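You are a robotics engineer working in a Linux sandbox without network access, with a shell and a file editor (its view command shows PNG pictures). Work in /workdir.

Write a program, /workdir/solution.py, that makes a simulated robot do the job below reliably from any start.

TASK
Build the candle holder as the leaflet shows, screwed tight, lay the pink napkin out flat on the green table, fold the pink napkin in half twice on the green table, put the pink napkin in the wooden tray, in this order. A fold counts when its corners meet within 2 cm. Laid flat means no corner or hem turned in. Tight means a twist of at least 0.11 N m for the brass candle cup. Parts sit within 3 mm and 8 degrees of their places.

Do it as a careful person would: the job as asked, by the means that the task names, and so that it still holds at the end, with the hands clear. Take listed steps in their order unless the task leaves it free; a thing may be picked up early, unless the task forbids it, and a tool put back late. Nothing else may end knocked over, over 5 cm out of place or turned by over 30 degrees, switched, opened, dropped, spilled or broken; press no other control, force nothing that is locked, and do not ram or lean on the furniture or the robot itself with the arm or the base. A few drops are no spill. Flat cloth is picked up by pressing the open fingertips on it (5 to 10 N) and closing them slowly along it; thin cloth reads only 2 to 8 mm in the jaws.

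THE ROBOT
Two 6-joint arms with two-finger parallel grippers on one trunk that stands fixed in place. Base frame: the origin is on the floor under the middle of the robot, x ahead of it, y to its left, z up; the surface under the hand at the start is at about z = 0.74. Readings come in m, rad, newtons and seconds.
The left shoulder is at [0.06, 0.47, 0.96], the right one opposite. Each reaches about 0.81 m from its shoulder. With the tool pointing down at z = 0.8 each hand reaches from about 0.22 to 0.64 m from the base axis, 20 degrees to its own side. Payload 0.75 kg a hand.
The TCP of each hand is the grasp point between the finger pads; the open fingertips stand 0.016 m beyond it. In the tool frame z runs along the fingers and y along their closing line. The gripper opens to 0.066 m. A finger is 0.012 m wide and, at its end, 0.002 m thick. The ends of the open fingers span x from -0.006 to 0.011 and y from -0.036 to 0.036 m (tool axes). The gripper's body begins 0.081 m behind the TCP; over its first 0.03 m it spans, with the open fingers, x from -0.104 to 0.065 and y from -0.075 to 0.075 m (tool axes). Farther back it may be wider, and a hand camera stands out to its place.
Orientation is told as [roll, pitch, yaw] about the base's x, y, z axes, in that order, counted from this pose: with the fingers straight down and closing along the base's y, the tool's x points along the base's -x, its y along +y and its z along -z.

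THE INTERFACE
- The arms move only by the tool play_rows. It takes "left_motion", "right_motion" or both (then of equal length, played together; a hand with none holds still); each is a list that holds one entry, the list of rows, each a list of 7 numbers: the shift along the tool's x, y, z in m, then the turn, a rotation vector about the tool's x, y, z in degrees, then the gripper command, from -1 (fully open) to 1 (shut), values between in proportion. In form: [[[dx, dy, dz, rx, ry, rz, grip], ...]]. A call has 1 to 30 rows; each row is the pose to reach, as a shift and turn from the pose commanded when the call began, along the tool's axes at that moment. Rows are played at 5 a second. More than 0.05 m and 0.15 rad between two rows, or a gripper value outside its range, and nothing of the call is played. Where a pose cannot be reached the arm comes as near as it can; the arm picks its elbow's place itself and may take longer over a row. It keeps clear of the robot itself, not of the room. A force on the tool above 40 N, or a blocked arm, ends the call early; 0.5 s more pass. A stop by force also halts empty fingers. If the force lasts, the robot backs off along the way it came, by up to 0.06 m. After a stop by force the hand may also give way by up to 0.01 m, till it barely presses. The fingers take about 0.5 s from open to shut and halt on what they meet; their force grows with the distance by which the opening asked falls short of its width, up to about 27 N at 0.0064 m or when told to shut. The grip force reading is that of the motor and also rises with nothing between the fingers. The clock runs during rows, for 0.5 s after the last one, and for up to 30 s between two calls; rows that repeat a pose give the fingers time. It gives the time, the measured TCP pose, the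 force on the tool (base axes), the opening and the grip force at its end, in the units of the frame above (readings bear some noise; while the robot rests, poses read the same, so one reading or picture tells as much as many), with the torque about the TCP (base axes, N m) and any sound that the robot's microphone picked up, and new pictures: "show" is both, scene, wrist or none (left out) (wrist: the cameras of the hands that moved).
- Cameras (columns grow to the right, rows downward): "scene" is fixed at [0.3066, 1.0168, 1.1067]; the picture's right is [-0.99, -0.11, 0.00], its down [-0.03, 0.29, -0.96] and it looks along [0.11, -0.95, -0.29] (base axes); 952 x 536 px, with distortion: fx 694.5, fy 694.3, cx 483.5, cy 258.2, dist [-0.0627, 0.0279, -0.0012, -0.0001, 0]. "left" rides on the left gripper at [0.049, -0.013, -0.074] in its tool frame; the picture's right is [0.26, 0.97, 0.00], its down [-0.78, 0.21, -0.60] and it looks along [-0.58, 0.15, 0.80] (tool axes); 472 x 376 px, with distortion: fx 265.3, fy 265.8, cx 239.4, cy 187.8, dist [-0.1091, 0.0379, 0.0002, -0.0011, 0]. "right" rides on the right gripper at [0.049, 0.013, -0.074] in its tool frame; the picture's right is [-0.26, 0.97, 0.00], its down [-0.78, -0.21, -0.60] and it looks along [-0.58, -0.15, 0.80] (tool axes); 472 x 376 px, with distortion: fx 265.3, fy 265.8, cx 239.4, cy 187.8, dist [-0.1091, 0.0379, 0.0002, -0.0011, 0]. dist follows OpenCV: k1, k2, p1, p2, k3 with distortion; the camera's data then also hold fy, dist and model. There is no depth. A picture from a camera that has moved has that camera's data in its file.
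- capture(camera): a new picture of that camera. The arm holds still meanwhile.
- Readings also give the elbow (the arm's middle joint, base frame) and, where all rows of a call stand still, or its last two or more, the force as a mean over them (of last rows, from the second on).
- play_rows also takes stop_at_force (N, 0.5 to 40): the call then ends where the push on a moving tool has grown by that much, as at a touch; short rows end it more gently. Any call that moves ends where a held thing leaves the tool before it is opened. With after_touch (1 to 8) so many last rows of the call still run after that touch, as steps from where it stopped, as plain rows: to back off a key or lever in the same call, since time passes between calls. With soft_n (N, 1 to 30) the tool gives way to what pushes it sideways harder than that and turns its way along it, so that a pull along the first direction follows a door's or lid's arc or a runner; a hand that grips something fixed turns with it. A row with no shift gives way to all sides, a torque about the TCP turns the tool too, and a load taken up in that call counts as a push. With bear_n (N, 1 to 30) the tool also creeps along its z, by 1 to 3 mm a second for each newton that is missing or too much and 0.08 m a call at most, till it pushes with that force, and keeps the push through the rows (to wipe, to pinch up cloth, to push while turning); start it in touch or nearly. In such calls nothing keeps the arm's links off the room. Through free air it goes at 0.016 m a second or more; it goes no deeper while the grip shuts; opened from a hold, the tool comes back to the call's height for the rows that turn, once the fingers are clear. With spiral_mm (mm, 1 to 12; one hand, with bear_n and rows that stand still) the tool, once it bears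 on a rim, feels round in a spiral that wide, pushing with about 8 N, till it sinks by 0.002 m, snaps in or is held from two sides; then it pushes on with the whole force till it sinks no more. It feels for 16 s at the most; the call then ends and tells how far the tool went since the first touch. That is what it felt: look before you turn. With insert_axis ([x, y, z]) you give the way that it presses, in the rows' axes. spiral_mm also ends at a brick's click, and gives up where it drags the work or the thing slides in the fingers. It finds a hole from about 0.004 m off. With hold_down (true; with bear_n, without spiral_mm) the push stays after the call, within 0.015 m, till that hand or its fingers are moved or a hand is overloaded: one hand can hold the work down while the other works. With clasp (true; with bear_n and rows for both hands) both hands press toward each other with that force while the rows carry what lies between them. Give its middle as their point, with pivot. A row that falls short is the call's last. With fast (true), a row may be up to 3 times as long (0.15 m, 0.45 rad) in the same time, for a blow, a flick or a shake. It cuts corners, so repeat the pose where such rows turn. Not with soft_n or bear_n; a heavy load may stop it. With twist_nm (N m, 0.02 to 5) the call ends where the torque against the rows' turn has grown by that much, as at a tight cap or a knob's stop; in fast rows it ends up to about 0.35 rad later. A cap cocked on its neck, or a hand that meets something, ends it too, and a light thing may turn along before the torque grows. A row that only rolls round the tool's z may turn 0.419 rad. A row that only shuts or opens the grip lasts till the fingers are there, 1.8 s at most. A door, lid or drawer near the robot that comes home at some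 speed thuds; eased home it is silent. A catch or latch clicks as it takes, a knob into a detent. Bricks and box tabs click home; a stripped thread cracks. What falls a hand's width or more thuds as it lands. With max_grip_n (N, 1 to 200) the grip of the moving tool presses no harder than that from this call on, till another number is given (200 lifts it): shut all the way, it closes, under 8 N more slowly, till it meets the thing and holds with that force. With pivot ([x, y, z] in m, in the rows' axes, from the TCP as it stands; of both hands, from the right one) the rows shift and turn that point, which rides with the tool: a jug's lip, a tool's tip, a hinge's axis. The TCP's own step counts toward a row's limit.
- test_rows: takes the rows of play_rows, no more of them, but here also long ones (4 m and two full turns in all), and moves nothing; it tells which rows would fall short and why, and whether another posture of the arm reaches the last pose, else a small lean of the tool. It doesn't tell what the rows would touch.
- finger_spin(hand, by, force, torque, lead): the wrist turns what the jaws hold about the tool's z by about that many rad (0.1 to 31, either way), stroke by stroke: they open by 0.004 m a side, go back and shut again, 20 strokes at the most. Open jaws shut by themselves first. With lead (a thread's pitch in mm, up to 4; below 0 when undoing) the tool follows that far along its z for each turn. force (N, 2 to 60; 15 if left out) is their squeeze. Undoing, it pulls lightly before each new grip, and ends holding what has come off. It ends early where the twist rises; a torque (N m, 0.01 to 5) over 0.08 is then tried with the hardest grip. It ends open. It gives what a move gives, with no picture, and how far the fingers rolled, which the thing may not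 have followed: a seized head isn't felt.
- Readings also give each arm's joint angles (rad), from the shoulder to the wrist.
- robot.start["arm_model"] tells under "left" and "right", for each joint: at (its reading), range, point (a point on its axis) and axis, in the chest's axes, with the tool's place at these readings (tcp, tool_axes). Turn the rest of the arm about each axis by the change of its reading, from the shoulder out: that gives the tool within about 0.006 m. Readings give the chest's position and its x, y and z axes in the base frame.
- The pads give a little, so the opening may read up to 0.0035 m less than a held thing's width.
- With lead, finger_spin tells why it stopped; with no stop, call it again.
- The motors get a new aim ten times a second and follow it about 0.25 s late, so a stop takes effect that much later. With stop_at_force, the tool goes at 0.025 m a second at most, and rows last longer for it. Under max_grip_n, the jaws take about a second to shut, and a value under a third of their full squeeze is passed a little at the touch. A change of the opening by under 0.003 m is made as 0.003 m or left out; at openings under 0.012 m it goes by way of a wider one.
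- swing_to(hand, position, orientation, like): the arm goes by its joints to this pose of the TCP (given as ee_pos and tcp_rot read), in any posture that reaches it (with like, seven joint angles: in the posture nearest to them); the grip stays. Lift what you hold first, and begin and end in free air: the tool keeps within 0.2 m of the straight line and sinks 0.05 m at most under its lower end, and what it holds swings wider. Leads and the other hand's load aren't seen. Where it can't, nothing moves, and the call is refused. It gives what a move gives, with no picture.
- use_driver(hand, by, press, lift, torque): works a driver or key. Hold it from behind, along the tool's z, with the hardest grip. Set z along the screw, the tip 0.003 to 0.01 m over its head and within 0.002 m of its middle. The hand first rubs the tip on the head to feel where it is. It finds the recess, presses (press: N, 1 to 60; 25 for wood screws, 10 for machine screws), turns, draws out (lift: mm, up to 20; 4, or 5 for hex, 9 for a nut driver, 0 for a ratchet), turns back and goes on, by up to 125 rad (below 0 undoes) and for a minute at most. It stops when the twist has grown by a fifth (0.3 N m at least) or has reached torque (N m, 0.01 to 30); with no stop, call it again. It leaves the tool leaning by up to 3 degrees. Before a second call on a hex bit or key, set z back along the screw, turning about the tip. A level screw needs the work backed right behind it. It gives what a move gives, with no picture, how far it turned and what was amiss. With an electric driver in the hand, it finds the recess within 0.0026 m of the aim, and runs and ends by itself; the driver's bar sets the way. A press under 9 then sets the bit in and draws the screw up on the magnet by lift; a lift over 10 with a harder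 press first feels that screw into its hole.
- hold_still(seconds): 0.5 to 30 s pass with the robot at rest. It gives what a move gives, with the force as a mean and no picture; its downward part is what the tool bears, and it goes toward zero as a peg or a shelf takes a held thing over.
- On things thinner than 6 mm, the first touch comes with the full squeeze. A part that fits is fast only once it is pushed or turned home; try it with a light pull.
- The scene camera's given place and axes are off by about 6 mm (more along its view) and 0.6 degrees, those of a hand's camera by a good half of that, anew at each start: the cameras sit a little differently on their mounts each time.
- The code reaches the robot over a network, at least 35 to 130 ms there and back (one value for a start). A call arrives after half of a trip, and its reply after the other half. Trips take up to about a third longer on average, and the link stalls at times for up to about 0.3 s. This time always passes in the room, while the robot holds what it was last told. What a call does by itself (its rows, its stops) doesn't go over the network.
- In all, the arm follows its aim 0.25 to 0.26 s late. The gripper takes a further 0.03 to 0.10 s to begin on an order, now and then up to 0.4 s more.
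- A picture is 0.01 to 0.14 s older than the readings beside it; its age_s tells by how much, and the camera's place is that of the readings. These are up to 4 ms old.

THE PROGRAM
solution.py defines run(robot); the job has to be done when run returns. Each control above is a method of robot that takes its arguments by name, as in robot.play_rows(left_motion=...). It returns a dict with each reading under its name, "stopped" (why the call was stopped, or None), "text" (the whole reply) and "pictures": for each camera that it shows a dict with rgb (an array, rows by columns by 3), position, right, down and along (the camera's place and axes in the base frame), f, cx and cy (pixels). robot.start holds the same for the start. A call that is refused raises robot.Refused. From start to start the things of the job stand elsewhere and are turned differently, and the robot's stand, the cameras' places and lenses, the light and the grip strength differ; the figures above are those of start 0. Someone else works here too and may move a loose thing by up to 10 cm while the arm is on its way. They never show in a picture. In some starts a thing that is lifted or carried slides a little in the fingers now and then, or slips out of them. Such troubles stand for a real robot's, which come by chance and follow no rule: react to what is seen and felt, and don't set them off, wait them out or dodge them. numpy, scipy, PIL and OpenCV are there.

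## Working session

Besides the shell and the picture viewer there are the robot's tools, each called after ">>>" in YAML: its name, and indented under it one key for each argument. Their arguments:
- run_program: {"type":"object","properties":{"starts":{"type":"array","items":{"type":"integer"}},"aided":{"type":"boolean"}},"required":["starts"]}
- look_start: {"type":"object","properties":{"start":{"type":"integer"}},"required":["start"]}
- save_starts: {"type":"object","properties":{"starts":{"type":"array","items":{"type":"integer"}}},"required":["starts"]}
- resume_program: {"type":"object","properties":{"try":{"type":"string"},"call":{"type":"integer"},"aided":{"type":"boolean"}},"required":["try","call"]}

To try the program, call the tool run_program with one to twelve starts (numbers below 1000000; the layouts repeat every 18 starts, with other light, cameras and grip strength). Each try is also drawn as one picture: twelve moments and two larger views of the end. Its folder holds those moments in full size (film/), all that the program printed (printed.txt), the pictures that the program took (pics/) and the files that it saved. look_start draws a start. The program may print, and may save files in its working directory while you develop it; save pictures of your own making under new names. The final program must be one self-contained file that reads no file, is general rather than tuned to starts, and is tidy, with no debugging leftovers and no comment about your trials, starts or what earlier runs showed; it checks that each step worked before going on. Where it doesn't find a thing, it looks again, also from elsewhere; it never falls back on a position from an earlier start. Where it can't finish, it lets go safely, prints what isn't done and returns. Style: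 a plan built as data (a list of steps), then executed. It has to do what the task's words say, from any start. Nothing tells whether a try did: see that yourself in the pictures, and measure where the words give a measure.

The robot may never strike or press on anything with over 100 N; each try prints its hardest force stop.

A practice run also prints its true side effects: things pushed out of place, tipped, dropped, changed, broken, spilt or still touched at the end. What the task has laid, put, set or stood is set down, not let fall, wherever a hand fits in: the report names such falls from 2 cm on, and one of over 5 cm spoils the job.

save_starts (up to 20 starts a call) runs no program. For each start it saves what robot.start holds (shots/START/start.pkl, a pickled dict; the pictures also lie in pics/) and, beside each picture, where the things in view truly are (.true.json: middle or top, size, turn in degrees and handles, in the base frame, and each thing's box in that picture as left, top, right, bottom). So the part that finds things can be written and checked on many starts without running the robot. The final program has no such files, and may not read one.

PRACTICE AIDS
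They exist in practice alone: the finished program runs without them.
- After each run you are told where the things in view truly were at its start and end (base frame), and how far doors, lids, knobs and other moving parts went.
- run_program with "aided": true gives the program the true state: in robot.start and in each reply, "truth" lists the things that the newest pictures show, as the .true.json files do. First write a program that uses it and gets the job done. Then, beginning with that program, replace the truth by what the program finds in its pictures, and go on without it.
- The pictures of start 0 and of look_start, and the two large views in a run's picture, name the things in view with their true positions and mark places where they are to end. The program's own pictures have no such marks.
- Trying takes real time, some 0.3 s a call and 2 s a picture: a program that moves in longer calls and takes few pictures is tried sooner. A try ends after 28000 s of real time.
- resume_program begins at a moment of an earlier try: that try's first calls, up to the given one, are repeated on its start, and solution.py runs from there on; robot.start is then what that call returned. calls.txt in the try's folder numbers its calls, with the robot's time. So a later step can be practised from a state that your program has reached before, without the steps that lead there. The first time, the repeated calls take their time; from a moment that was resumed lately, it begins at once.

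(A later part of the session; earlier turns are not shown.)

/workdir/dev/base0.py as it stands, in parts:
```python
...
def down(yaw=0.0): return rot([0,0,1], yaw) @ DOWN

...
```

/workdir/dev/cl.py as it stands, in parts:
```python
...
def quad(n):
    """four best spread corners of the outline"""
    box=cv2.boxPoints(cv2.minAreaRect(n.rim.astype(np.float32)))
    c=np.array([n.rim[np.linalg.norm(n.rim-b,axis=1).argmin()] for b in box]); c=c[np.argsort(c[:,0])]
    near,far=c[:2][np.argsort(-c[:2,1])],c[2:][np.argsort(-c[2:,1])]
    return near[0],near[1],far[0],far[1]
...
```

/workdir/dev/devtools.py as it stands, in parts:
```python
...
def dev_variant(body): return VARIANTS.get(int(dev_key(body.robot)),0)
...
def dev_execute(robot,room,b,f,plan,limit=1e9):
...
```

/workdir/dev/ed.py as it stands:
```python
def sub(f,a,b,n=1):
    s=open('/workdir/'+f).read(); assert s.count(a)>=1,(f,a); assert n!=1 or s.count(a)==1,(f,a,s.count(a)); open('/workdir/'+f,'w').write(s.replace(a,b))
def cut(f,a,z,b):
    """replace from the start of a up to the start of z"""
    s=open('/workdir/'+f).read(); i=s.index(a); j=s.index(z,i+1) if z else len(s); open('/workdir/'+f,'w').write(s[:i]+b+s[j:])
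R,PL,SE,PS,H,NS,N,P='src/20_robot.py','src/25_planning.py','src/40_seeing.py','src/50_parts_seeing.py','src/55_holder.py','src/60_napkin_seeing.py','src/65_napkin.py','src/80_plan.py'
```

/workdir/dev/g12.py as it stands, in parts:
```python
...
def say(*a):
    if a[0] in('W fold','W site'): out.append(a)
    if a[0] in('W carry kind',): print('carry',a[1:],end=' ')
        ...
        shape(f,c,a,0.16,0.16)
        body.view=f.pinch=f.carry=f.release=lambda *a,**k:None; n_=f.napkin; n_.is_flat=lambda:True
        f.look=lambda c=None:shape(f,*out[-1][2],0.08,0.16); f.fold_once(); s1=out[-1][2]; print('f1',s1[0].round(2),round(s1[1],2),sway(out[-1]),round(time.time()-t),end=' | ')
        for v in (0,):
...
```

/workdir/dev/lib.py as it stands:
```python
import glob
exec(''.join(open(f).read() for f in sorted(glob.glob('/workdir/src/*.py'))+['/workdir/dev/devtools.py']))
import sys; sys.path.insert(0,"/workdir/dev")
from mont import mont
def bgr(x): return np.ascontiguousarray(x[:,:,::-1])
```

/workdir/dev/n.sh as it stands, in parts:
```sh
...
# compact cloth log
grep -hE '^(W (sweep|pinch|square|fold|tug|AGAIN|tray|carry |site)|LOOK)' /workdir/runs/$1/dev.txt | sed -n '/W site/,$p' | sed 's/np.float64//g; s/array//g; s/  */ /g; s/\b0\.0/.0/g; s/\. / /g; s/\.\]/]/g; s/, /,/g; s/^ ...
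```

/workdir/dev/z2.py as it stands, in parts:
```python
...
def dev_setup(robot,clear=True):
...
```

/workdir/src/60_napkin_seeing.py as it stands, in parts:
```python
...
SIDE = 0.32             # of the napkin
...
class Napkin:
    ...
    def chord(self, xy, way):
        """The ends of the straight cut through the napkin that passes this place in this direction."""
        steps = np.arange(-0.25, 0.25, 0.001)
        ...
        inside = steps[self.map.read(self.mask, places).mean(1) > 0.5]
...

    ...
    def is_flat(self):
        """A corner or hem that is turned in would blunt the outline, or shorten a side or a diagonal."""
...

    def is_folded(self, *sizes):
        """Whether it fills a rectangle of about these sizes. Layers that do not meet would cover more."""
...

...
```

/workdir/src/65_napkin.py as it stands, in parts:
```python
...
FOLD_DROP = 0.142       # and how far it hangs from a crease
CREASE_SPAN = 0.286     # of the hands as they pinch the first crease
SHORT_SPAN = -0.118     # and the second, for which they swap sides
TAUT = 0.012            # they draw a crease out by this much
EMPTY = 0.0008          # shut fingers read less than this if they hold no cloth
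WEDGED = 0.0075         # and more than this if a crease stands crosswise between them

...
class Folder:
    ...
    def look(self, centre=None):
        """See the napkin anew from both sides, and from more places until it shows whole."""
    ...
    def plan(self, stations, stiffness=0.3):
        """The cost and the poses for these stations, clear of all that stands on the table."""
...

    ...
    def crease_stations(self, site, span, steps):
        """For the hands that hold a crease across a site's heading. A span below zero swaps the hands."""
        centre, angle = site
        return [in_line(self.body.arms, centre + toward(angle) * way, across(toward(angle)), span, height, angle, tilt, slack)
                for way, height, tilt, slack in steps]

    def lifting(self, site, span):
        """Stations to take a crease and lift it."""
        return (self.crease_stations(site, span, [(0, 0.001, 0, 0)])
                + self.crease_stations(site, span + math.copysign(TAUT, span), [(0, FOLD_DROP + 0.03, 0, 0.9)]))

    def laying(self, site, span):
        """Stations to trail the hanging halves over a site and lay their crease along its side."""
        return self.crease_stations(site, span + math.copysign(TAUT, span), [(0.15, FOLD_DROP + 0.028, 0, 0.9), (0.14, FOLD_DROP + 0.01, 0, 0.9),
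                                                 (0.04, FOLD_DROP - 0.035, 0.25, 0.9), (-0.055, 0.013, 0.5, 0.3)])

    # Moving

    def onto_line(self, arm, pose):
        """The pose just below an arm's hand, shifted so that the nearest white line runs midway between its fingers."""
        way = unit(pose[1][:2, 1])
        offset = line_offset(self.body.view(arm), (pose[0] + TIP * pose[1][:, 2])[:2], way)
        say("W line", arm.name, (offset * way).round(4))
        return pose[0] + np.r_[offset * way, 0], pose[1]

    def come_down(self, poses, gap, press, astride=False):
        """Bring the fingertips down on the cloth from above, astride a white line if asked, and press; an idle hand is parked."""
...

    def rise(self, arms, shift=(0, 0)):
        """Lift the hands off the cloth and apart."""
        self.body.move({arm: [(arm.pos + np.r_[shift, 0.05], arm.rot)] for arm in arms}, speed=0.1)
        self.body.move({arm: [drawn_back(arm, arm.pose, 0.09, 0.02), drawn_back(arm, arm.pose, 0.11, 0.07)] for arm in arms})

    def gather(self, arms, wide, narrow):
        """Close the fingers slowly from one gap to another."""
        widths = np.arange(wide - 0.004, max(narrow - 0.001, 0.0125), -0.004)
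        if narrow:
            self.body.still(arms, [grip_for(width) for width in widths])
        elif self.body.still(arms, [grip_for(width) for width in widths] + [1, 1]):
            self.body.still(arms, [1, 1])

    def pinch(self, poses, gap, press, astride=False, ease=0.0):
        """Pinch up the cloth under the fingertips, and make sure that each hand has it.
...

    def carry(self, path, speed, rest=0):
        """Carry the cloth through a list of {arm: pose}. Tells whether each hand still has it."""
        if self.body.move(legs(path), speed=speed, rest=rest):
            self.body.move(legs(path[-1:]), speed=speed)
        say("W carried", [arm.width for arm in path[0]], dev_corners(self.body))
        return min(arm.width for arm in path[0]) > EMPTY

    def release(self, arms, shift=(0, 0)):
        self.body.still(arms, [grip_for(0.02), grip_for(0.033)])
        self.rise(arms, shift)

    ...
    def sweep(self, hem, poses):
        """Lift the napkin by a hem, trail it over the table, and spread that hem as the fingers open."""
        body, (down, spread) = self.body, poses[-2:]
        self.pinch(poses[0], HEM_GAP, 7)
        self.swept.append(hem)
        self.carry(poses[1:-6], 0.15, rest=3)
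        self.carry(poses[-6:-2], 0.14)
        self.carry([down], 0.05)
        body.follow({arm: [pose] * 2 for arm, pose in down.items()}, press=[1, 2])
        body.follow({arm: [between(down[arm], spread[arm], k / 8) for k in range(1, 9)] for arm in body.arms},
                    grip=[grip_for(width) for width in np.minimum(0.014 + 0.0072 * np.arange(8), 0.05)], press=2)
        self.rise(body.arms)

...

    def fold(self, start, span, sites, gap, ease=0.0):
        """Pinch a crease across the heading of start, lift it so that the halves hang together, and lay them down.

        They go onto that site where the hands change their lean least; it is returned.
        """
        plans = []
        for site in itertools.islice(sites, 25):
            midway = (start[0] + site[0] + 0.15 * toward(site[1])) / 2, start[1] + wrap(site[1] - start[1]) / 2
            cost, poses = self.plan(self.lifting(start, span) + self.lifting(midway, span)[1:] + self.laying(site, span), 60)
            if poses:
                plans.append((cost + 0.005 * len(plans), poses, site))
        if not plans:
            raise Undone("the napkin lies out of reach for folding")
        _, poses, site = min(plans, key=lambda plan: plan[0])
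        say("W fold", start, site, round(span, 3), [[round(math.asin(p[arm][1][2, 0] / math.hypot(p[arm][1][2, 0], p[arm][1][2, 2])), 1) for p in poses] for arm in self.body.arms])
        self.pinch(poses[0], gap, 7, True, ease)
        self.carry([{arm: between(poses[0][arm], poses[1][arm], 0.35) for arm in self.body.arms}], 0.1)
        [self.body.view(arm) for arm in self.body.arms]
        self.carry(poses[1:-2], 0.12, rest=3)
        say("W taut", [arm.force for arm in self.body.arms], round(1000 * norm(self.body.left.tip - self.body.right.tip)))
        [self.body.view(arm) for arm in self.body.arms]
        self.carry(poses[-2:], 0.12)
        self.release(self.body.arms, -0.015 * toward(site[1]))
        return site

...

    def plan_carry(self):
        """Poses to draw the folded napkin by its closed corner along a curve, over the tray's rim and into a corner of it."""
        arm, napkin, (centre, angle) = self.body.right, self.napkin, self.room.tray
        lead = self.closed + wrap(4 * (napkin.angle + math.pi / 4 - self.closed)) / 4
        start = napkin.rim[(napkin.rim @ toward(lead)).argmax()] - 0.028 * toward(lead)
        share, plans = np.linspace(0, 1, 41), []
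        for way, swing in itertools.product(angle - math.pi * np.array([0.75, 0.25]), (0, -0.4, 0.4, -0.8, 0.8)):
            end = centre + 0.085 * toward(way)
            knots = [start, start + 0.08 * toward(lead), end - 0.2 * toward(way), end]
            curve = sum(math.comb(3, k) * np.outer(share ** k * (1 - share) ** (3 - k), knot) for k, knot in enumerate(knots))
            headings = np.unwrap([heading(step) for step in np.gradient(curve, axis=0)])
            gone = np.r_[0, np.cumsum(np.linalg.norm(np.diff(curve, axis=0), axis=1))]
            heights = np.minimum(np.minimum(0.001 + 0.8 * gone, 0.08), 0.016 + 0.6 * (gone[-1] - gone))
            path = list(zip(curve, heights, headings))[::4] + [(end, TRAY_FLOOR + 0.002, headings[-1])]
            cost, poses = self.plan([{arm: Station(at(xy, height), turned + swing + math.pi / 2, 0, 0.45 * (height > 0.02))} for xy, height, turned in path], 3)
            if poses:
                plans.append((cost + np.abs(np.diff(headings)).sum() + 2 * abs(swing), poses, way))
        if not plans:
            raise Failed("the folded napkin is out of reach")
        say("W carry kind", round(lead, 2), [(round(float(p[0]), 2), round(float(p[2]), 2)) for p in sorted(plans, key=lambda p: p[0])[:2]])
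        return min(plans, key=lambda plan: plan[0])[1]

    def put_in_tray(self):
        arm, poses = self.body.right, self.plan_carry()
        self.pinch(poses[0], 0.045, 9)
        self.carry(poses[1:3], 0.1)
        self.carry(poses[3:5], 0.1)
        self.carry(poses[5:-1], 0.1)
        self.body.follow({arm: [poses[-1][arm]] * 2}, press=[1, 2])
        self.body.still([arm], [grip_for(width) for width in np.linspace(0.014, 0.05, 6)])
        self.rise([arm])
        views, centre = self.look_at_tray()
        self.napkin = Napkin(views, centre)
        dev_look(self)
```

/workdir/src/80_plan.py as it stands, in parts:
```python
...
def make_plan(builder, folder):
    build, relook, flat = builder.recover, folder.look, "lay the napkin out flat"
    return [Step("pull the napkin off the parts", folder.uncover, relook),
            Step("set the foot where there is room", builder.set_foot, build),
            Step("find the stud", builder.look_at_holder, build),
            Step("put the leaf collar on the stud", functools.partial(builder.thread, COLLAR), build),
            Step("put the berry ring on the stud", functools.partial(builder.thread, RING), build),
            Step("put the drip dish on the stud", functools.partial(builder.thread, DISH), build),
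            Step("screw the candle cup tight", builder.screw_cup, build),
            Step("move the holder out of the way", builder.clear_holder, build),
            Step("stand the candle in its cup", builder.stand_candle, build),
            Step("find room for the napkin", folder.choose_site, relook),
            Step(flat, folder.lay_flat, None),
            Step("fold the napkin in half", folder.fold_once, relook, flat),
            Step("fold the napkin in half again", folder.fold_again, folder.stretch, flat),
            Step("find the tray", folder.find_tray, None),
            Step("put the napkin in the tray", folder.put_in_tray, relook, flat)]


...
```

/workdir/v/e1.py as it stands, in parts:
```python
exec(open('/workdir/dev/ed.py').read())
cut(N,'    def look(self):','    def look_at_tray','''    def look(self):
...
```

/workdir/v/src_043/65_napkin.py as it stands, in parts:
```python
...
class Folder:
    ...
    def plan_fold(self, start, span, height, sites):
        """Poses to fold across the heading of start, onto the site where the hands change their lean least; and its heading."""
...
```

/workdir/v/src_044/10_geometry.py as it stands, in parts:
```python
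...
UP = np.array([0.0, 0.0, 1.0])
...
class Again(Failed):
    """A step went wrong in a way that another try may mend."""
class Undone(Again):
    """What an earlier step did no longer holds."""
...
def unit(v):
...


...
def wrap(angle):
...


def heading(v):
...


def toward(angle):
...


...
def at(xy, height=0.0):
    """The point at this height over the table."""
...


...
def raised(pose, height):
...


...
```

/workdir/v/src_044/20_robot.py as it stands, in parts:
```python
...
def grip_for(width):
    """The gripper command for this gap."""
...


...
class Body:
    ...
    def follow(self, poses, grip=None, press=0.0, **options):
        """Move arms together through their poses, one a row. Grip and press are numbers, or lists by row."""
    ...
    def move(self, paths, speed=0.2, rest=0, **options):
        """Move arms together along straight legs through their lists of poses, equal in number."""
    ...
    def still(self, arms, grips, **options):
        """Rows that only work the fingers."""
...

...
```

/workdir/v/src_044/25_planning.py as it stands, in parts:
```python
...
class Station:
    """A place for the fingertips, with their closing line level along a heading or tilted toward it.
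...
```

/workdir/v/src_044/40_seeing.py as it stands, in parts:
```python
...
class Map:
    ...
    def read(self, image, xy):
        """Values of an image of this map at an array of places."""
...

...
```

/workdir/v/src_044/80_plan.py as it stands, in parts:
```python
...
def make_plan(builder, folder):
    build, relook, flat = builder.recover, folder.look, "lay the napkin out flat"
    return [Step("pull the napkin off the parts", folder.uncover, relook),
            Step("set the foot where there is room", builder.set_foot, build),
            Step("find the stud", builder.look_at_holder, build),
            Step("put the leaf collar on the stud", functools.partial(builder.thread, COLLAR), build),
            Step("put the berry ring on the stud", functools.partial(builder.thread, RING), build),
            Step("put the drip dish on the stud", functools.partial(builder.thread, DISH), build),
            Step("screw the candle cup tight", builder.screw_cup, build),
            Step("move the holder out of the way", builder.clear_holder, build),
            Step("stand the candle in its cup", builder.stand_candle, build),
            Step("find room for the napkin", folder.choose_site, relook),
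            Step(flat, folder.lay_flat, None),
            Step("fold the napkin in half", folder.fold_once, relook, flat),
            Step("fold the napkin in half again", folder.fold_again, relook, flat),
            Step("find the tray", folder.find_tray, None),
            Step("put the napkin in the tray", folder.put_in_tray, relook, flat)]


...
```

```bash
cd /workdir; cp -r src v/src_046; cat > /tmp/e.py <<'EOF'
exec(open('/workdir/dev/ed.py').read())
cut(N,'    def gather(self','    def carry(self','''    def pinch(self, poses, gap, press, astride=False):
        """Pinch up the cloth under the fingertips, gently, and make sure that each hand has it.

        The fingers stop pressing before they shut, so that they also get a layer beneath.
        """
        body = self.body
        self.come_down(poses, gap, press, astride)
        f = [round(arm.force[2]) for arm in poses]
        body.still(poses, [grip_for(width) for width in np.linspace(gap, 0.014, 10)[1:]], max_grip_n=12)
        w0 = [arm.width for arm in poses]
        if not astride and dev_variant(body) % 2:
            body.still(poses, [1, 1, 1], max_grip_n=8)
        body.follow({arm: [pose, pose, raised(pose, 0.002), raised(pose, 0.004)] for arm, pose in poses.items()}, press=[press / 2, press / 4, 0, 0])
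        body.still(poses, [1, 1, 1], max_grip_n=4)
        say("W pinch", f, w0, [arm.width for arm in poses])
        if min(arm.width for arm in poses) < EMPTY:
            self.unpinch(poses, gap)
            raise Again("the fingers have not got the napkin")

    def unpinch(self, poses, gap):
        """Open the fingers on the table, so that they spread again what they have gathered."""
        self.body.follow({arm: [pose] * 2 for arm, pose in poses.items()}, press=[2, 4], max_grip_n=12)
        self.body.still(poses, [grip_for(width) for width in np.linspace(0.014, gap + 0.004, 8)])
        self.rise(poses)

''')
sub(N,'''        self.body.still(arms, [grip_for(0.02), grip_for(0.033)])
        self.rise(arms, shift)''','''        self.body.still(arms, [grip_for(0.015), grip_for(0.025)], max_grip_n=12)
        self.body.move({arm: [(arm.pos + np.r_[shift, 0.004], arm.rot)] for arm in arms}, speed=0.06)
        self.rise(arms)''')
sub(N,'''    def release(self, arms, shift=(0, 0)):''','''    def release(self, arms, shift):''')
sub(N,'''    def rise(self, arms, shift=(0, 0)):''','''    def rise(self, arms):''')
sub(N,'''[(arm.pos + np.r_[shift, 0.05], arm.rot)]''','''[raised(arm.pose, 0.05)]''')
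sub(N,'''        self.carry(poses[1:-6], 0.15, rest=3)''','''        self.carry([{arm: raised(pose, 0.025) for arm, pose in poses[0].items()}] + poses[1:-6], 0.15, rest=3)''')
sub(N,'''np.minimum(0.014 + 0.0072 * np.arange(8), 0.05)], press=2)''','''np.minimum(0.014 + 0.0072 * np.arange(8), 0.05)], press=2, max_grip_n=12)''')
sub(N,'''SHORT_SPAN = -0.118     # and the second, for which they swap sides''','''SHORT_SPAN = 0.118      # and the second''')
sub(N,'''WEDGED = 0.0075         # and more than this if a crease stands crosswise between them''','''WEDGED = 0.01           # and more than this if a crease stands crosswise between them
DOUBLED = 0.0026        # pressed hard, they read more than this on a ridge of two layers''')
sub(N,'''across a site's heading. A span below zero swaps the hands."""''','''across a site's heading."""''')
sub(N,'span + math.copysign(TAUT, span)','span + TAUT',2)
cut(N,'    def laying(self','    # Moving','''    def laying(self, site, span, tilt):
        """Stations to trail the hanging halves over a site and lay their crease along its side, with the hands tilted."""
        return self.crease_stations(site, span + TAUT, [(0.13, FOLD_DROP + 0.028, 0, 0.9), (0.125, FOLD_DROP + 0.01, tilt / 2, 0.9),
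                                                        (0.035, FOLD_DROP - 0.035, tilt, 0.9), (-0.055, 0.03 * tilt, tilt, tilt - 0.2)])

''')
cut(N,'    def fold(self','    def plan_carry','''    def plan_fold(self, start, span, sites, tilt):
        """Poses to pinch a crease across the heading of start, lift it so that the halves hang together, and lay them down.

        They go onto that site where the hands change their lean least; it is returned too.
        """
        plans = []
        for site in itertools.islice(sites, 25):
            midway = (start[0] + site[0] + 0.13 * toward(site[1])) / 2, start[1] + wrap(site[1] - start[1]) / 2
            cost, poses = self.plan(self.lifting(start, span) + self.lifting(midway, span)[1:] + self.laying(site, span, tilt), 60)
            if poses:
                plans.append((cost + 0.005 * len(plans), poses, site))
        if not plans:
            raise Undone("the napkin lies out of reach for folding")
        _, poses, site = min(plans, key=lambda plan: plan[0])
        say("W fold", start, site, round(span, 3), [[round(math.asin(p[arm][1][2, 0] / math.hypot(p[arm][1][2, 0], p[arm][1][2, 2])), 1) for p in poses] for arm in self.body.arms], [round(math.asin(abs(p[1][2, 1])), 2) for p in poses[-1].values()])
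        return poses, site

    def fold(self, poses, site, least, gap=0.05, press=7):
        """Make a planned fold, provided that the left hand gets a ridge of at least this thickness."""
        body = self.body
        self.pinch(poses[0], gap, press, astride=True)
        if max(arm.width for arm in body.arms) < WEDGED:
            body.still(body.arms, [1, 1], max_grip_n=200)
        say("W pinch hard", [arm.width for arm in body.arms])
        if max(arm.width for arm in body.arms) > WEDGED or body.left.width < least:
            self.unpinch(poses[0], gap)
            raise Again("the fingers have not got the crease")
        self.carry(poses[1:-2], 0.12, rest=3)
        self.carry(poses[-2:], 0.1)
        dev_lays(self, poses, site, least)
        self.release(body.arms, -0.025 * toward(site[1]))

    def fold_once(self):
        """Fold the far half onto the near one, and lay them aslant, so that both hands reach the next crease."""
        def work(site):
            return ([self.lifting((site[0] + [0.004, stray], site[1] - math.pi / 2), SHORT_SPAN) for stray in (-0.014, 0.014)]
                    + [self.laying(site, CREASE_SPAN, 0.7)])

        if not self.napkin.is_flat():
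            raise Undone("the napkin does not lie flat")
        near_left, near_right, far_right, far_left = quad = self.napkin.quad
        line = unit(near_left + far_left - near_right - far_right)
        middle = np.mean(self.napkin.chord(quad.mean(0), line), 0)
        sites = self.sites((SIDE / 4, SIDE / 2), 0.05, [(0.395, 0.07, 0.28)], work)
        poses, site = self.plan_fold((middle, heading(line) - math.pi / 2), CREASE_SPAN, sites, 0.7)
        self.fold(poses, site, EMPTY)
        if not self.look(site[0]).is_folded(SIDE / 2, SIDE):
            raise Undone("the halves of the napkin do not meet")

    def fold_again(self):
        """Fold both layers in half, and lay them with their closed corner in reach of the right hand."""
        def work(site):
            lead = site[1] - 0.75 * math.pi
            return [[{self.body.right: Station(at(site[0] + 0.085 * toward(lead) + 0.008, 0.001), lead + math.pi / 2)}],
                    self.laying(site, SHORT_SPAN, 0.85)]

        napkin = self.napkin
        if not napkin.is_folded(SIDE / 2, SIDE) or napkin.sizes[0] > napkin.sizes[1]:
            raise Undone("the napkin does not lie folded in half")
        middle = napkin.chord(napkin.centre, toward(napkin.angle))[1] - (0.023 + SHORT_SPAN / 2) * toward(napkin.angle)
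        sites = self.sites((SIDE / 4, SIDE / 4), 0.05, [(0.45, 0.02, -0.8)], work)
        poses, site = self.plan_fold((middle, napkin.angle - math.pi / 2), SHORT_SPAN, sites, 0.85)
        v = dev_variant(self.body)
        self.fold(poses, site, DOUBLED, [0.05, 0.044][v // 2 % 2], [7, 10][v // 4 % 2])
        self.closed = site[1] - 0.75 * math.pi
        if not self.look(site[0]).is_folded(SIDE / 2, SIDE / 2):
            say("W NOT FOLDED")

''')
sub(N,'''        self.pinch(poses[0], 0.045, 9)
''','''        self.pinch(poses[0], 0.045, 9)
        self.body.still([arm], [1], max_grip_n=12)
''')
sub(P,'folder.fold_again, folder.stretch, flat','folder.fold_again, relook, flat')
EOF
python3 /tmp/e.py
cat >> dev/devtools.py <<'EOF'
def dev_lays(f,poses,site,least):
    if least<0.002 or not f.body.robot.truth: return
    d=np.r_[toward(site[1]),0]; sh=lambda P,w,h=0:{a:(p[0]+w*d+h*UP,p[1]) for a,p in P.items()}
    say('W B push back'); f.carry([sh(poses[-1],0.015)],0.05)
    say('W C no drag'); f.carry([poses[-2],sh(poses[-4],-0.02)],0.12,rest=3); f.carry([sh(poses[-3],-0.03),sh(poses[-2],-0.003),poses[-1]],0.1)
    say('W D again'); f.carry([poses[-2],poses[-4]],0.12,rest=3); f.carry(poses[-3:],0.1)
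EOF
sed -i 's/^out=\[\]; /dev_lays=lambda *a:None; out=[]; /; s/body.view=f.pinch=f.carry=f.release=/f.fold=body.view=f.pinch=f.carry=f.release=/; s/sway(out\[-1\])/sway(out[-1]),out[-1][5]/g' dev/g12.py; (python3 dev/g12.py 0 1 2 3 4 5 6 7 8 > /tmp/a.txt 2>&1 &  python3 dev/g12.py 9 10 11 12 13 14 15 16 17 > /tmp/b.txt 2>&1; wait); cat /tmp/a.txt /tmp/b.txt | sed 's/np.float64//g'
```

```text
0 site [0.41 0.  ] 0.0 | f1 [0.4  0.07] 0.18 [0.0, 0.0] [0.4, 0.7] 12 | f2 [0.45 0.04] -0.8 [0.0, 0.1] [0.55, 0.55] carry (-3.16, [(2.37, -0.7), (2.56, -2.27)]) 19
1 site [0.46 0.  ] 0.0 | f1 [0.4  0.07] 0.08 [0.0, 0.0] [0.55, 0.7] 13 | f2 [0.45 0.04] -0.9 [0.0, 0.0] [0.4, 0.4] carry (-3.26, [(2.46, -0.75), (3.21, -2.32)]) 21
2 site [0.41 0.  ] 0.0 | f1 [0.4  0.07] 0.18 [0.0, 0.0] [0.4, 0.7] 11 | f2 [0.45 0.04] -0.8 [0.0, 0.1] [0.55, 0.55] carry (-3.16, [(2.31, -0.79), (2.72, -2.36)]) 18
3 site [0.46 0.  ] 0.0 | f1 [0.4  0.07] 0.08 [0.0, 0.0] [0.55, 0.7] 10 | f2 [0.45 0.04] -0.9 [0.0, 0.0] [0.4, 0.4] carry (-3.26, [(2.21, -0.98), (3.03, -0.98)]) 17
4 site [0.41 0.06] 0.0 | f1 [0.4  0.07] 0.18 [0.0, 0.0] [0.4, 0.7] 10 | f2 [0.45 0.04] -0.8 [0.0, 0.1] [0.55, 0.55] carry (-3.16, [(2.19, -1.03), (2.97, -1.03)]) 17
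5 site [0.45 0.02] 0.0 | f1 [0.4  0.07] 0.08 [0.0, 0.0] [0.55, 0.7] 12 | f2 [0.45 0.04] -0.9 [0.0, 0.0] [0.4, 0.4] carry (-3.26, [(2.47, -0.77), (3.3, -0.77)]) 19
6 site [ 0.4  -0.03] 0.2 | f1 [0.4  0.07] 0.18 [0.0, 0.0] [0.4, 0.7] 11 | f2 [0.44 0.02] -0.8 [0.0, 0.0] [0.55, 0.4] carry (-3.16, [(2.29, -0.8), (2.91, -2.37)]) 18
7 site [0.45 0.03] 0.0 | f1 [0.4  0.07] 0.08 [0.0, 0.0] [0.55, 0.7] 11 | f2 [0.45 0.04] -0.9 [0.0, 0.0] [0.4, 0.4] carry (-3.26, [(2.35, -0.87), (3.17, -0.87)]) 17
8 site [0.41 0.  ] 0.0 | f1 [0.41 0.04] 0.18 [0.0, 0.0] [0.55, 0.7] 13 | f2 [0.45 0.04] -0.9 [0.0, 0.0] [0.4, 0.4] carry (-3.26, [(2.4, -0.77), (2.87, -2.34)]) 19
9 site [0.45 0.  ] 0.0 | f1 [0.4  0.07] 0.08 [0.0, 0.0] [0.55, 0.7] 12 | f2 [0.45 0.04] -0.9 [0.0, 0.0] [0.4, 0.4] carry (-3.26, [(2.45, -0.75), (3.28, -0.75)]) 19
10 site [0.5 0. ] 0.0 | f1 [0.43 0.05] 0.08 [0.0, 0.0] [0.7, 0.7] 11 | f2 [0.46 0.02] -0.9 [0.0, 0.0] [0.4, 0.4] carry (-3.26, [(2.23, -0.99), (3.01, -0.99)]) 20
11 site [0.41 0.  ] 0.0 | f1 [0.4  0.07] 0.18 [0.0, 0.0] [0.4, 0.7] 12 | f2 [0.45 0.04] -0.8 [0.0, 0.1] [0.55, 0.55] carry (-3.16, [(2.37, -0.72), (2.75, -2.29)]) 20
12 site [0.42 0.08] 0.1 | f1 [0.4  0.09] 0.18 [0.0, 0.0] [0.4, 0.7] 13 | f2 [0.45 0.04] -0.7 [0.0, 0.0] [0.55, 0.55] carry (-3.06, [(2.5, -0.54), (3.12, -2.11)]) 21
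13 site [0.41 0.1 ] 0.0 | f1 [0.38 0.1 ] 0.18 [0.0, 0.0] [0.25, 0.55] 12 | f2 [0.45 0.05] -0.6 [0.0, 0.0] [0.55, 0.55] carry (-2.96, [(2.15, -0.91), (2.93, -0.91)]) 18
14 site [0.46 0.05] 0.0 | f1 [0.4  0.07] 0.08 [0.0, 0.0] [0.55, 0.7] 11 | f2 [0.45 0.04] -0.9 [0.0, 0.0] [0.4, 0.4] carry (-3.26, [(2.52, -0.72), (3.35, -0.72)]) 17
15 site [0.46 0.03] 0.0 | f1 [0.4  0.07] 0.08 [0.0, 0.0] [0.55, 0.7] 11 | f2 [0.45 0.04] -0.9 [0.0, 0.0] [0.4, 0.4] carry (-3.26, [(2.48, -0.75), (3.31, -0.75)]) 18
16 site [0.46 0.  ] 0.0 | f1 [0.4  0.07] 0.08 [0.0, 0.0] [0.55, 0.7] 11 | f2 [0.45 0.04] -0.9 [0.0, 0.0] [0.4, 0.4] carry (-3.26, [(2.34, -0.86), (2.91, -2.43)]) 18
17 site [0.4 0. ] 0.0 | f1 [0.4  0.07] 0.18 [0.0, 0.0] [0.4, 0.7] 11 | f2 [0.45 0.04] -0.8 [0.0, 0.1] [0.55, 0.55] carry (-3.16, [(2.34, -0.75), (2.65, -2.32)]) 18
```

```bash
cd /workdir; cat > /tmp/e.py <<'EOF'
exec(open('/workdir/dev/ed.py').read())
cut(N,'    def laying(self','    # Moving','''    def laying(self, site, span, tilt):
        """Stations to trail the hanging halves over a site and lay their crease along its side.

        The less the layers bend at the tilted fingers, the less they shift against each other.
        """
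        stations = self.crease_stations(site, span + TAUT, [(0.13, FOLD_DROP + 0.028, 0, 0.9), (0.125, FOLD_DROP + 0.01, tilt / 2, 0.9),
                                                            (0.035, FOLD_DROP - 0.035, tilt, 0.9), (-0.055, 0.04 * tilt, tilt, tilt - 0.2)])
        stations[-1][self.body.left].slack = 0.15
        return stations

''')
sub(N,'CREASE_SPAN, 0.7)','CREASE_SPAN, 0.55)'); sub(N,'CREASE_SPAN, sites, 0.7)','CREASE_SPAN, sites, 0.55)')
EOF
python3 /tmp/e.py;  (python3 dev/g12.py 0 1 2 3 4 6 8 > /tmp/a.txt 2>&1 &  python3 dev/g12.py 10 11 12 13 15 17 > /tmp/b.txt 2>&1; wait); cat /tmp/a.txt /tmp/b.txt | sed 's/np.float64//g'; cat dev/z0.py dev/fake.py dev/mk.sh; ls dev/cal
```

```text
0 site [0.41 0.  ] 0.0 | f1 [0.4  0.07] 0.18 [0.0, 0.0] [0.4, 0.55] 11 | f2 [0.44 0.04] -0.9 [0.0, 0.1] [0.7, 0.55] carry (-3.26, [(2.47, -0.7), (2.7, -2.27)]) 18
1 site [0.46 0.  ] 0.0 | f1 [0.4  0.07] 0.08 [0.0, 0.0] [0.55, 0.55] 9 | f2 [0.44 0.04] -0.9 [0.1, 0.0] [0.7, 0.4] carry (-3.26, [(2.46, -0.75), (3.26, -2.32)]) 14
2 site [0.41 0.  ] 0.0 | f1 [0.4  0.07] 0.18 [0.0, 0.0] [0.4, 0.55] 11 | f2 [0.44 0.04] -0.9 [0.0, 0.1] [0.7, 0.55] carry (-3.26, [(2.41, -0.79), (2.87, -2.36)]) 16
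3 site [0.46 0.  ] 0.0 | f1 [0.4  0.07] 0.08 [0.0, 0.0] [0.55, 0.55] 9 | f2 [0.44 0.04] -0.9 [0.1, 0.0] [0.7, 0.4] carry (-3.26, [(2.21, -0.98), (3.04, -0.98)]) 16
4 site [0.41 0.06] 0.0 | f1 [0.4  0.07] 0.18 [0.0, 0.0] [0.4, 0.55] 11 | f2 [0.44 0.04] -0.9 [0.0, 0.1] [0.7, 0.55] carry (-3.26, [(2.29, -1.03), (3.12, -1.03)]) 16
6 site [ 0.4  -0.03] 0.2 | f1 [0.4  0.07] 0.18 [0.0, 0.0] [0.4, 0.55] 9 | f2 [0.44 0.02] -1.0 [0.0, 0.0] [0.7, 0.4] carry (-3.36, [(2.48, -0.8), (3.07, -2.37)]) 14
8 site [0.41 0.  ] 0.0 | f1 [0.42 0.04] 0.08 [0.0, 0.0] [0.55, 0.55] 12 | f2 [0.45 0.  ] -1.0 [0.2, 0.0] [0.7, 0.25] carry (-3.36, [(2.5, -0.77), (2.99, -2.34)]) 21
10 site [0.5 0. ] 0.0 | f1 [0.43 0.07] 0.08 [0.0, 0.0] [0.55, 0.55] 11 | f2 [0.46 0.02] -1.0 [0.1, 0.0] [0.7, 0.4] carry (-3.36, [(2.33, -0.99), (3.16, -0.99)]) 21
11 site [0.41 0.  ] 0.0 | f1 [0.4  0.07] 0.18 [0.0, 0.0] [0.4, 0.55] 9 | f2 [0.44 0.04] -0.9 [0.0, 0.1] [0.7, 0.55] carry (-3.26, [(2.47, -0.72), (2.89, -2.29)]) 14
12 site [0.42 0.08] 0.1 | f1 [0.4  0.09] 0.18 [0.0, 0.0] [0.4, 0.55] 10 | f2 [0.44 0.04] -0.9 [0.1, 0.0] [0.7, 0.55] carry (-3.26, [(2.69, -0.54), (3.32, -2.11)]) 16
13 site [0.41 0.1 ] 0.0 | f1 [0.38 0.1 ] 0.18 [0.0, 0.0] [0.4, 0.55] 14 | f2 [0.44 0.05] -0.8 [0.0, 0.0] [0.7, 0.55] carry (-3.16, [(2.32, -0.91), (3.15, -0.91)]) 20
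15 site [0.46 0.03] 0.0 | f1 [0.4  0.05] 0.08 [0.0, 0.0] [0.55, 0.55] 11 | f2 [0.44 0.04] -0.9 [0.1, 0.0] [0.7, 0.4] carry (-3.26, [(2.48, -0.75), (3.31, -0.75)]) 18
17 site [0.4 0. ] 0.0 | f1 [0.4  0.07] 0.18 [0.0, 0.0] [0.4, 0.55] 11 | f2 [0.44 0.04] -0.9 [0.0, 0.1] [0.7, 0.55] carry (-3.26, [(2.43, -0.75), (2.8, -2.32)]) 17
def run(robot):
    robot=Recorder(robot); body=Body(robot); dev_cal(robot,body)
    views,spots=dev_survey(os.environ['RUN']); room=Room(views,spots); f=Folder(body,room,views); b=Builder(body,room)
    say('W napkin',f.napkin.centre,f.napkin.area/SIDE**2,room.tray)
    body.move({arm:[park_pose(arm)] for arm in body.arms})
    VARIANTS[int(dev_key(robot))]=int(os.environ.get('VAR',0)); dev_clear(body,room,b); f.uncover(); room.built=list(PARTS); room.places={p:np.array([0.4,room.tray[0][1]+0.72]) for p in PARTS}
    f.choose_site(); f.look(); p=f.plan_sweep(); say('W',bool(p)); f.sweep(*p); f.look()
    def shape(c,a,hx,hy):
        n=Napkin.__new__(Napkin); n.quad=c+np.array([(-1,1),(-1,-1),(1,-1),(1,1)])*(hx,hy)@turn(UP*a)[:2,:2].T; n.area=4*hx*hy; n.middle,n.angle,n.sizes=fit_rectangle(n.quad); n.centre=c
        n.rim=np.concatenate([np.linspace(p,q,int(norm(p-q)*1000),endpoint=False) for p,q in zip(n.quad,np.roll(n.quad,-1,0))]); n.corners=[]; n.map=Map.__new__(Map); n.map.step=0.001
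        n.chord=lambda xy,w:(lambda h:(xy-((xy-c)@w+h)*w,xy+(h-(xy-c)@w)*w))(hx if abs(w@toward(a))>0.7 else hy)
        n.is_flat=lambda:True; f.napkin=n; return n
    shape(*f.site,0.15,0.155); f.sweep(*f.plan_sweep()); f.look()
    for ks in ((0,3),(1,2)):
        n=shape(*f.site,0.16,0.16); n.corners=[Corner(n.quad[k],0,0,int(np.linalg.norm(n.rim-n.quad[k],axis=1).argmin())) for k in ks]
        for c in n.corners: c.score=0.8
        f.swept=[FAR]; f.sweep(*f.plan_sweep()); f.look()
    shape(*f.site,0.15,0.155); f.square_up(); f.look(); shape(*f.site,0.16,0.16)
    look=f.look; pf=f.fold; S=[]
    def fold(start,span,sites,*a):
        s=next(sites); S.append(s); return pf(start,span,[s],*a)
    f.fold=fold; f.look=lambda c=None:(look(),shape(*S[-1],0.08,0.16))[1]; f.fold_once(); f.stretch()
    f.look=lambda c=None:(look(),shape(*S[-1],0.08,0.08))[1]; f.fold_again(); f.find_tray()
    try: f.put_in_tray()
    except Again as e: say('W',e)
    import resource; say('W mem',resource.getrusage(0).ru_maxrss/1000)
"""Dry run: python3 fake.py RUN  -> runs solution.py's run() on a kinematic robot over a flat picture of that run's table."""
import sys, os, shutil
run=sys.argv[1]; key=run.split('_start')[1]
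d=f'/workdir/v/fake_start{key}'; shutil.rmtree(d,ignore_errors=True); os.makedirs(d); os.chdir(d)
if os.environ.get('QUIET'): open('.link','w')
exec(open('/workdir/solution.py').read().replace("def run(robot)","def run_(robot)"))
Lg,B0,V0=logged_views('/workdir/runs/'+run); load_cal(B0,key,V0)
wv=[v for v in V0 if v.arm]
sel=[v for v in wv if str(v.n) in sys.argv[2].split(',')] if len(sys.argv)>2 else wv[-2:]
TOP=Map(sel,(0.45,0.1),0.55); TINT=np.where(TOP.known[...,None],TOP.tint,0).astype(np.float32)
class Fake:
    class Refused(Exception): pass
    def __init__(s):
        s.start=Lg[0][2]; s.b=Body(Replay(s.start)); load_cal(s.b,key); s.r=dict(s.start); s.t=0
        s.cmd={a:a.chain(a.q+a.sag(a.q))[2:] for a in s.b.arms}; s.v0={a:[v for v in wv if v.cam==a.name][0] for a in s.b.arms}
        s.truth=sel[-1].truth; s.slack={a:np.zeros(6) for a in s.b.arms}; s.qc={a:a.q+a.sag(a.q) for a in s.b.arms}
    def put(s,a,pos,rot,grip):
        qc=a.solve(pos,rot,s.qc[a]); p,r=a.chain(qc)[2:]
        if norm(p-pos)>0.003: print('!!! short',a.name,pos,norm(p-pos))
        if (qc<a.limits[:,0]).any() or (qc>a.limits[:,1]).any(): print('!!! limit',a.name,qc)
        if pos[2]<0.9 and (pos[0]<0.215 or hand_box((pos+UP*0.012,rot)).gap(STAND)<-0.02): print('!!! stand',a.name,pos)
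        s.slack[a]=np.clip(s.slack[a]+qc-s.qc[a],-1.2*a.STICK,1.2*a.STICK); s.qc[a]=qc
        q=qc-a.sag(qc)-s.slack[a]; p,r=a.chain(q)[2:]
        low=a.chain(q+a.offsets); low=(low[2]+TIP*low[3][:,2])[2]-TABLE_Z
        if low<0: q=a.solve(p-UP*low,r,q); p,r=a.chain(q)[2:]
        m=r@DOWN.T; j=np.array(s.r[a.name+'_joint angles'],float); j[a.JOINTS]=q
        s.r.update({a.name+'_ee_pos':list(p.round(4)),a.name+'_tcp_rot':[math.atan2(m[2,1],m[2,2]),-math.asin(m[2,0]),math.atan2(m[1,0],m[0,0])],a.name+'_joint angles':list(j),a.name+'_width':round(max((1-grip)/2*OPENING,0.002),4)})
        a.read(s.r)
    def reply(s,**kw):
        return {**s.r,'t':s.t,'stopped':None,'text':'','pictures':{},'truth':list(s.truth.values()),**kw}
    def play_rows(s,**kw):
        M={a:np.array(kw[a.name+'_motion'][0]) for a in s.b.arms if a.name+'_motion' in kw}; n=len(next(iter(M.values())))
        assert 1<=n<=30 and all(len(m)==n for m in M.values())
        for a,m in M.items():
            dd=np.diff(np.r_[np.zeros((1,7)),m],axis=0)
            if np.linalg.norm(dd[:,:3],axis=1).max()>0.05 or (np.linalg.norm(np.radians(dd[:,3:6]),axis=1).max()>0.15 and np.abs(m[:,:5]).max()>0): print('!!! REFUSED',np.linalg.norm(dd[:,:3],axis=1).max(),np.linalg.norm(np.radians(dd[:,3:6]),axis=1).max())
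        c0=dict(s.cmd); worst=9
        for k in range(n):
            for a,m in M.items():
                s.cmd[a]=(c0[a][0]+c0[a][1]@m[k,:3],c0[a][1]@turn(np.radians(m[k,3:6]))); s.put(a,*s.cmd[a],m[k,6])
            worst=min(worst,hand_box(s.b.left.pose).gap(hand_box(s.b.right.pose)))
        if worst<0.005: print('!!! hands gap',worst)
        if 'bear_n' in kw:
            for a,m in M.items():
                s.cmd[a]=(s.cmd[a][0]-UP*min(0.08,a.tip[2]-TABLE_Z+0.008),s.cmd[a][1]); s.put(a,*s.cmd[a],m[-1,6])
        s.t+=0.5+0.2*n
        return s.reply()
    def hold_still(s,seconds): s.t+=seconds; return s.reply()
    def capture(s,camera):
        p=dict([v for v in V0 if v.cam==camera][0].raw)
        if camera!='scene':
            a=s.b.left if camera=='left' else s.b.right; v=s.v0[a]; tcp,tool=v.joints[2:]; pos,rot=a.chain(a.q)[2:]; T=rot@tool.T
            p['position']=pos+T@(v.told[0]-tcp); p['right'],p['down'],p['along']=(T@v.told[1]).T
            w=View(p,a); g=w.ground(np.stack(np.meshgrid(np.arange(w.size[0]),np.arange(w.size[1])),-1).astype(float))
            px=((g[...,:2]-TOP.origin)/TOP.step).astype(np.float32); t=cv2.remap(TINT,px[...,1],px[...,0],cv2.INTER_LINEAR)+a.table
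            gg=t[...,2]-(t[...,0]+t[...,1])/3; im=np.clip(np.exp(np.dstack([gg+t[...,0],gg,gg+t[...,1]]))-4,0,255).astype(np.uint8); im[finger_mask(w,0)]=30; p['rgb']=im
        return s.reply(pictures={camera:p})
run_(Fake())
#!/bin/bash
cd /workdir; cat src/*.py dev/devtools.py $(for f in "$@"; do echo dev/$f; done) > solution.py; python3 -m py_compile solution.py && date
0.pkl
1.pkl
10.pkl
11.pkl
12.pkl
13.pkl
15.pkl
16.pkl
17.pkl
2.pkl
22.pkl
29.pkl
3.pkl
33.pkl
4.pkl
40.pkl
47.pkl
51.pkl
58.pkl
6.pkl
65.pkl
69.pkl
8.pkl
room0.pkl
room1.pkl
room10.pkl
room11.pkl
room15.pkl
room17.pkl
room22.pkl
room29.pkl
room3.pkl
room33.pkl
room4.pkl
room40.pkl
room47.pkl
room51.pkl
room58.pkl
room65.pkl
room69.pkl
room8.pkl
spots1.pk
spots12.pk
spots2.pk
spots3.pk
spots4.pk
spots6.pk
spots8.pk
```

```bash
cd /workdir; python3 - <<'EOF'
exec(open('/workdir/dev/ed.py').read())
sub('/workdir/dev/z0.py','''    look=f.look; pf=f.fold; S=[]
    def fold(start,span,sites,*a):
        s=next(sites); S.append(s); return pf(start,span,[s],*a)
    f.fold=fold;''','''    look=f.look; pf=f.fold; S=[]
    def fold(poses,site,least,*a):
        S.append(site); return pf(poses,site,least,*a)
    globals()['DOUBLED']=0.002
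    f.fold=fold;''')
EOF
dev/mk.sh z2.py z0.py; RUN=038_start11 VAR=3 python3 dev/fake.py 038_start11 2,3,5,6,8,9,17,19,21,22 2>&1| grep -E '!!!|Error|^W|File' | cut -c1-170 | tail -42
```

```text
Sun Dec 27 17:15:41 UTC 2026
W napkin [0.3824 0.0342] 0.316767578125 (array([ 0.4205, -0.3528]), 0.0684096592181662)
W cleared {'birch foot': [0.44, 0.36], 'leaf collar': [0.3, 0.37], 'berry ring': [0.38, 0.21], 'drip dish': [0.56, 0.25], 'candle cup': [0.57, 0.15], 'candle': [0.3, 0.46
W site (array([0.412, 0.   ]), 0.0)
W sweep -1 352 0.6 -0.76 3.11 [0.407  0.0912] [ 0.292  -0.0287]
W True
W pinch [0, -1] [np.float64(0.014), np.float64(0.014)] [0.002, 0.002]
!!! hands gap -0.0035682952194390624
W carried [0.002, 0.002] [[436, 31, 1], [473, -26, 8], [392, -87, 1], [309, 135, 1]]
W carried [0.002, 0.002] [[436, 31, 1], [473, -26, 8], [392, -87, 1], [309, 135, 1]]
W carried [0.002, 0.002] [[436, 31, 1], [473, -26, 8], [392, -87, 1], [309, 135, 1]]
W sweep 1 308 0 0.0 3.3 [0.552 0.13 ] [ 0.552 -0.118]
W pinch [0, -1] [np.float64(0.014), np.float64(0.014)] [0.002, 0.002]
W carried [0.002, 0.002] [[436, 31, 1], [473, -26, 8], [392, -87, 1], [309, 135, 1]]
W carried [0.002, 0.002] [[436, 31, 1], [473, -26, 8], [392, -87, 1], [309, 135, 1]]
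W carried [0.002, 0.002] [[436, 31, 1], [473, -26, 8], [392, -87, 1], [309, 135, 1]]
W sweep -1 319 0 -1.57 5.06 [0.5419 0.15  ] [0.2821 0.15  ]
W pinch [0, -1] [np.float64(0.014), np.float64(0.014)] [0.002, 0.002]
W carried [0.002, 0.002] [[436, 31, 1], [473, -26, 8], [392, -87, 1], [309, 135, 1]]
W carried [0.002, 0.002] [[436, 31, 1], [473, -26, 8], [392, -87, 1], [309, 135, 1]]
W carried [0.002, 0.002] [[436, 31, 1], [473, -26, 8], [392, -87, 1], [309, 135, 1]]
W sweep -1 319 0 1.57 5.06 [ 0.2821 -0.15  ] [ 0.5419 -0.15  ]
W pinch [0, -1] [np.float64(0.014), np.float64(0.014)] [0.002, 0.002]
W carried [0.002, 0.002] [[436, 31, 1], [473, -26, 8], [392, -87, 1], [309, 135, 1]]
W carried [0.002, 0.002] [[436, 31, 1], [473, -26, 8], [392, -87, 1], [309, 135, 1]]
W carried [0.002, 0.002] [[436, 31, 1], [473, -26, 8], [392, -87, 1], [309, 135, 1]]
W square 1 0.2 (array([0.412, 0.   ]), 0.0)
W down [array([-0.,  0., -1.]), array([-2., -1., -1.])] [array([ 1., -0., -0.]), array([ 0., -0., -1.])]
W slid [array([-1.,  1., -1.]), array([-3., -1., -1.])] [array([ 1., -0., -0.]), array([ 0., -0., -1.])]
W fold (array([0.412, 0.   ]), 0.0) (array([0.395, 0.07 ]), 0.18000000000000002) 0.286 [[-0.0, -0.0, -0.0, -0.0, -0.0, -0.0, -0.0], [-0.0, -0.0, -0.0, -0.0, -0.0, -0.0, -
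  File "/workdir/dev/fake.py", line 58, in <module>
  File "<string>", line 2495, in run_
  File "<string>", line 2195, in fold_once
  File "<string>", line 2494, in fold
TypeError: 'float' object is not an iteratorTraceback (most recent call last):
  File "<stdin>", line 2, in <module>
  File "<string>", line 2, in sub
FileNotFoundError: [Errno 2] No such file or directory: '/workdir//workdir/dev/z0.py'
```

```bash
cd /workdir; python3 - <<'EOF'
exec(open('/workdir/dev/ed.py').read())
sub('dev/z0.py','''    look=f.look; pf=f.fold; S=[]
    def fold(start,span,sites,*a):
        s=next(sites); S.append(s); return pf(start,span,[s],*a)
    f.fold=fold;''','''    look=f.look; pf=f.fold; S=[]
    def fold(poses,site,least,*a):
        S.append(site); return pf(poses,site,least,*a)
    globals()['DOUBLED']=0.002
    f.fold=fold;''')
EOF
dev/mk.sh z2.py z0.py; RUN=038_start11 VAR=3 python3 dev/fake.py 038_start11 2,3,5,6,8,9,17,19,21,22 2>&1| grep -E '!!!|Error|^W|File' | cut -c1-120 | tail -n +28 | grep -v 'W carried'
```

```text
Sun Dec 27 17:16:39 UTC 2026
W slid [array([-1.,  1., -1.]), array([-3., -1., -2.])] [array([ 1., -0., -0.]), array([ 0., -0., -1.])]
W fold (array([0.412, 0.   ]), 0.0) (array([0.395, 0.07 ]), 0.18000000000000002) 0.286 [[-0.0, -0.0, -0.0, -0.0, -0.0, -
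W line left [0. 0.]
W line right [-0.  0.]
W e [array([ 2.8, -3.1,  1.3]), array([2.2, 2.4, 1. ])]
W e [array([-0.6,  0.6,  1.2]), array([-0.2, -0.2,  1. ])]
W pinch [0, -1] [np.float64(0.014), np.float64(0.014)] [0.002, 0.002]
W pinch hard [0.002, 0.002]
  File "/workdir/dev/fake.py", line 58, in <module>
  File "<string>", line 2496, in run_
AttributeError: 'Folder' object has no attribute 'stretch'
```

```bash
cd /workdir; sed -i 's/f.fold_once(); f.stretch()/f.fold_once()/' dev/z0.py; dev/mk.sh z2.py z0.py; RUN=038_start11 VAR=3 python3 dev/fake.py 038_start11 2,3,5,6,8,9,17,19,21,22 2>&1| grep -E '!!!|Error|^W|File' | cut -c1-120 | tail -n +36 | grep -v 'W carried'
cat > dev/z8.py <<'EOF'
KEYS=[4,22,40,58,0,29,1,10,15,33,51,69]
VARIANTS=dict(zip(KEYS,[0,3,5,6,2,4,0,6,2,4,1,7]))
def run(robot):
    robot,body,room,b,f=dev_setup(robot)
    dev_execute(robot,room,b,f,make_plan(b,f)[9:15],1150)
EOF
dev/mk.sh z2.py z8.py
```

```text
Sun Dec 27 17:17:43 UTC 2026
W fold (array([0.393 , 0.0696]), -1.3907963313516944) (array([0.4375, 0.036 ]), -0.9) 0.118 [[0.2, 0.2, 0.2, 0.2, 0.2, 0
W line left [-0.0027  0.0148]
W line right [-0.0018  0.0098]
W e [array([1.4, 2.7, 2.4]), array([ 4.8, -3.5,  3.2])]
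W e [array([-0.7, -0. ,  1.9]), array([3. , 0.4, 4. ])]
W pinch [0, -1] [np.float64(0.014), np.float64(0.014)] [0.002, 0.002]
W pinch hard [0.002, 0.002]
W B push back
W C no drag
W D again
W tray (array([ 0.4129, -0.3315]), 0.0) (array([ 0.4207, -0.3525]), 0.07289393147353365) [0.422, -0.355, 0.754]
W carry kind -3.26 [(2.41, -0.79), (2.99, -2.36)]
W pinch [-1] [np.float64(0.014)] [0.002]
W the napkin is not in view
W mem 799.304
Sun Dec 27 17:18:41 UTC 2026
```

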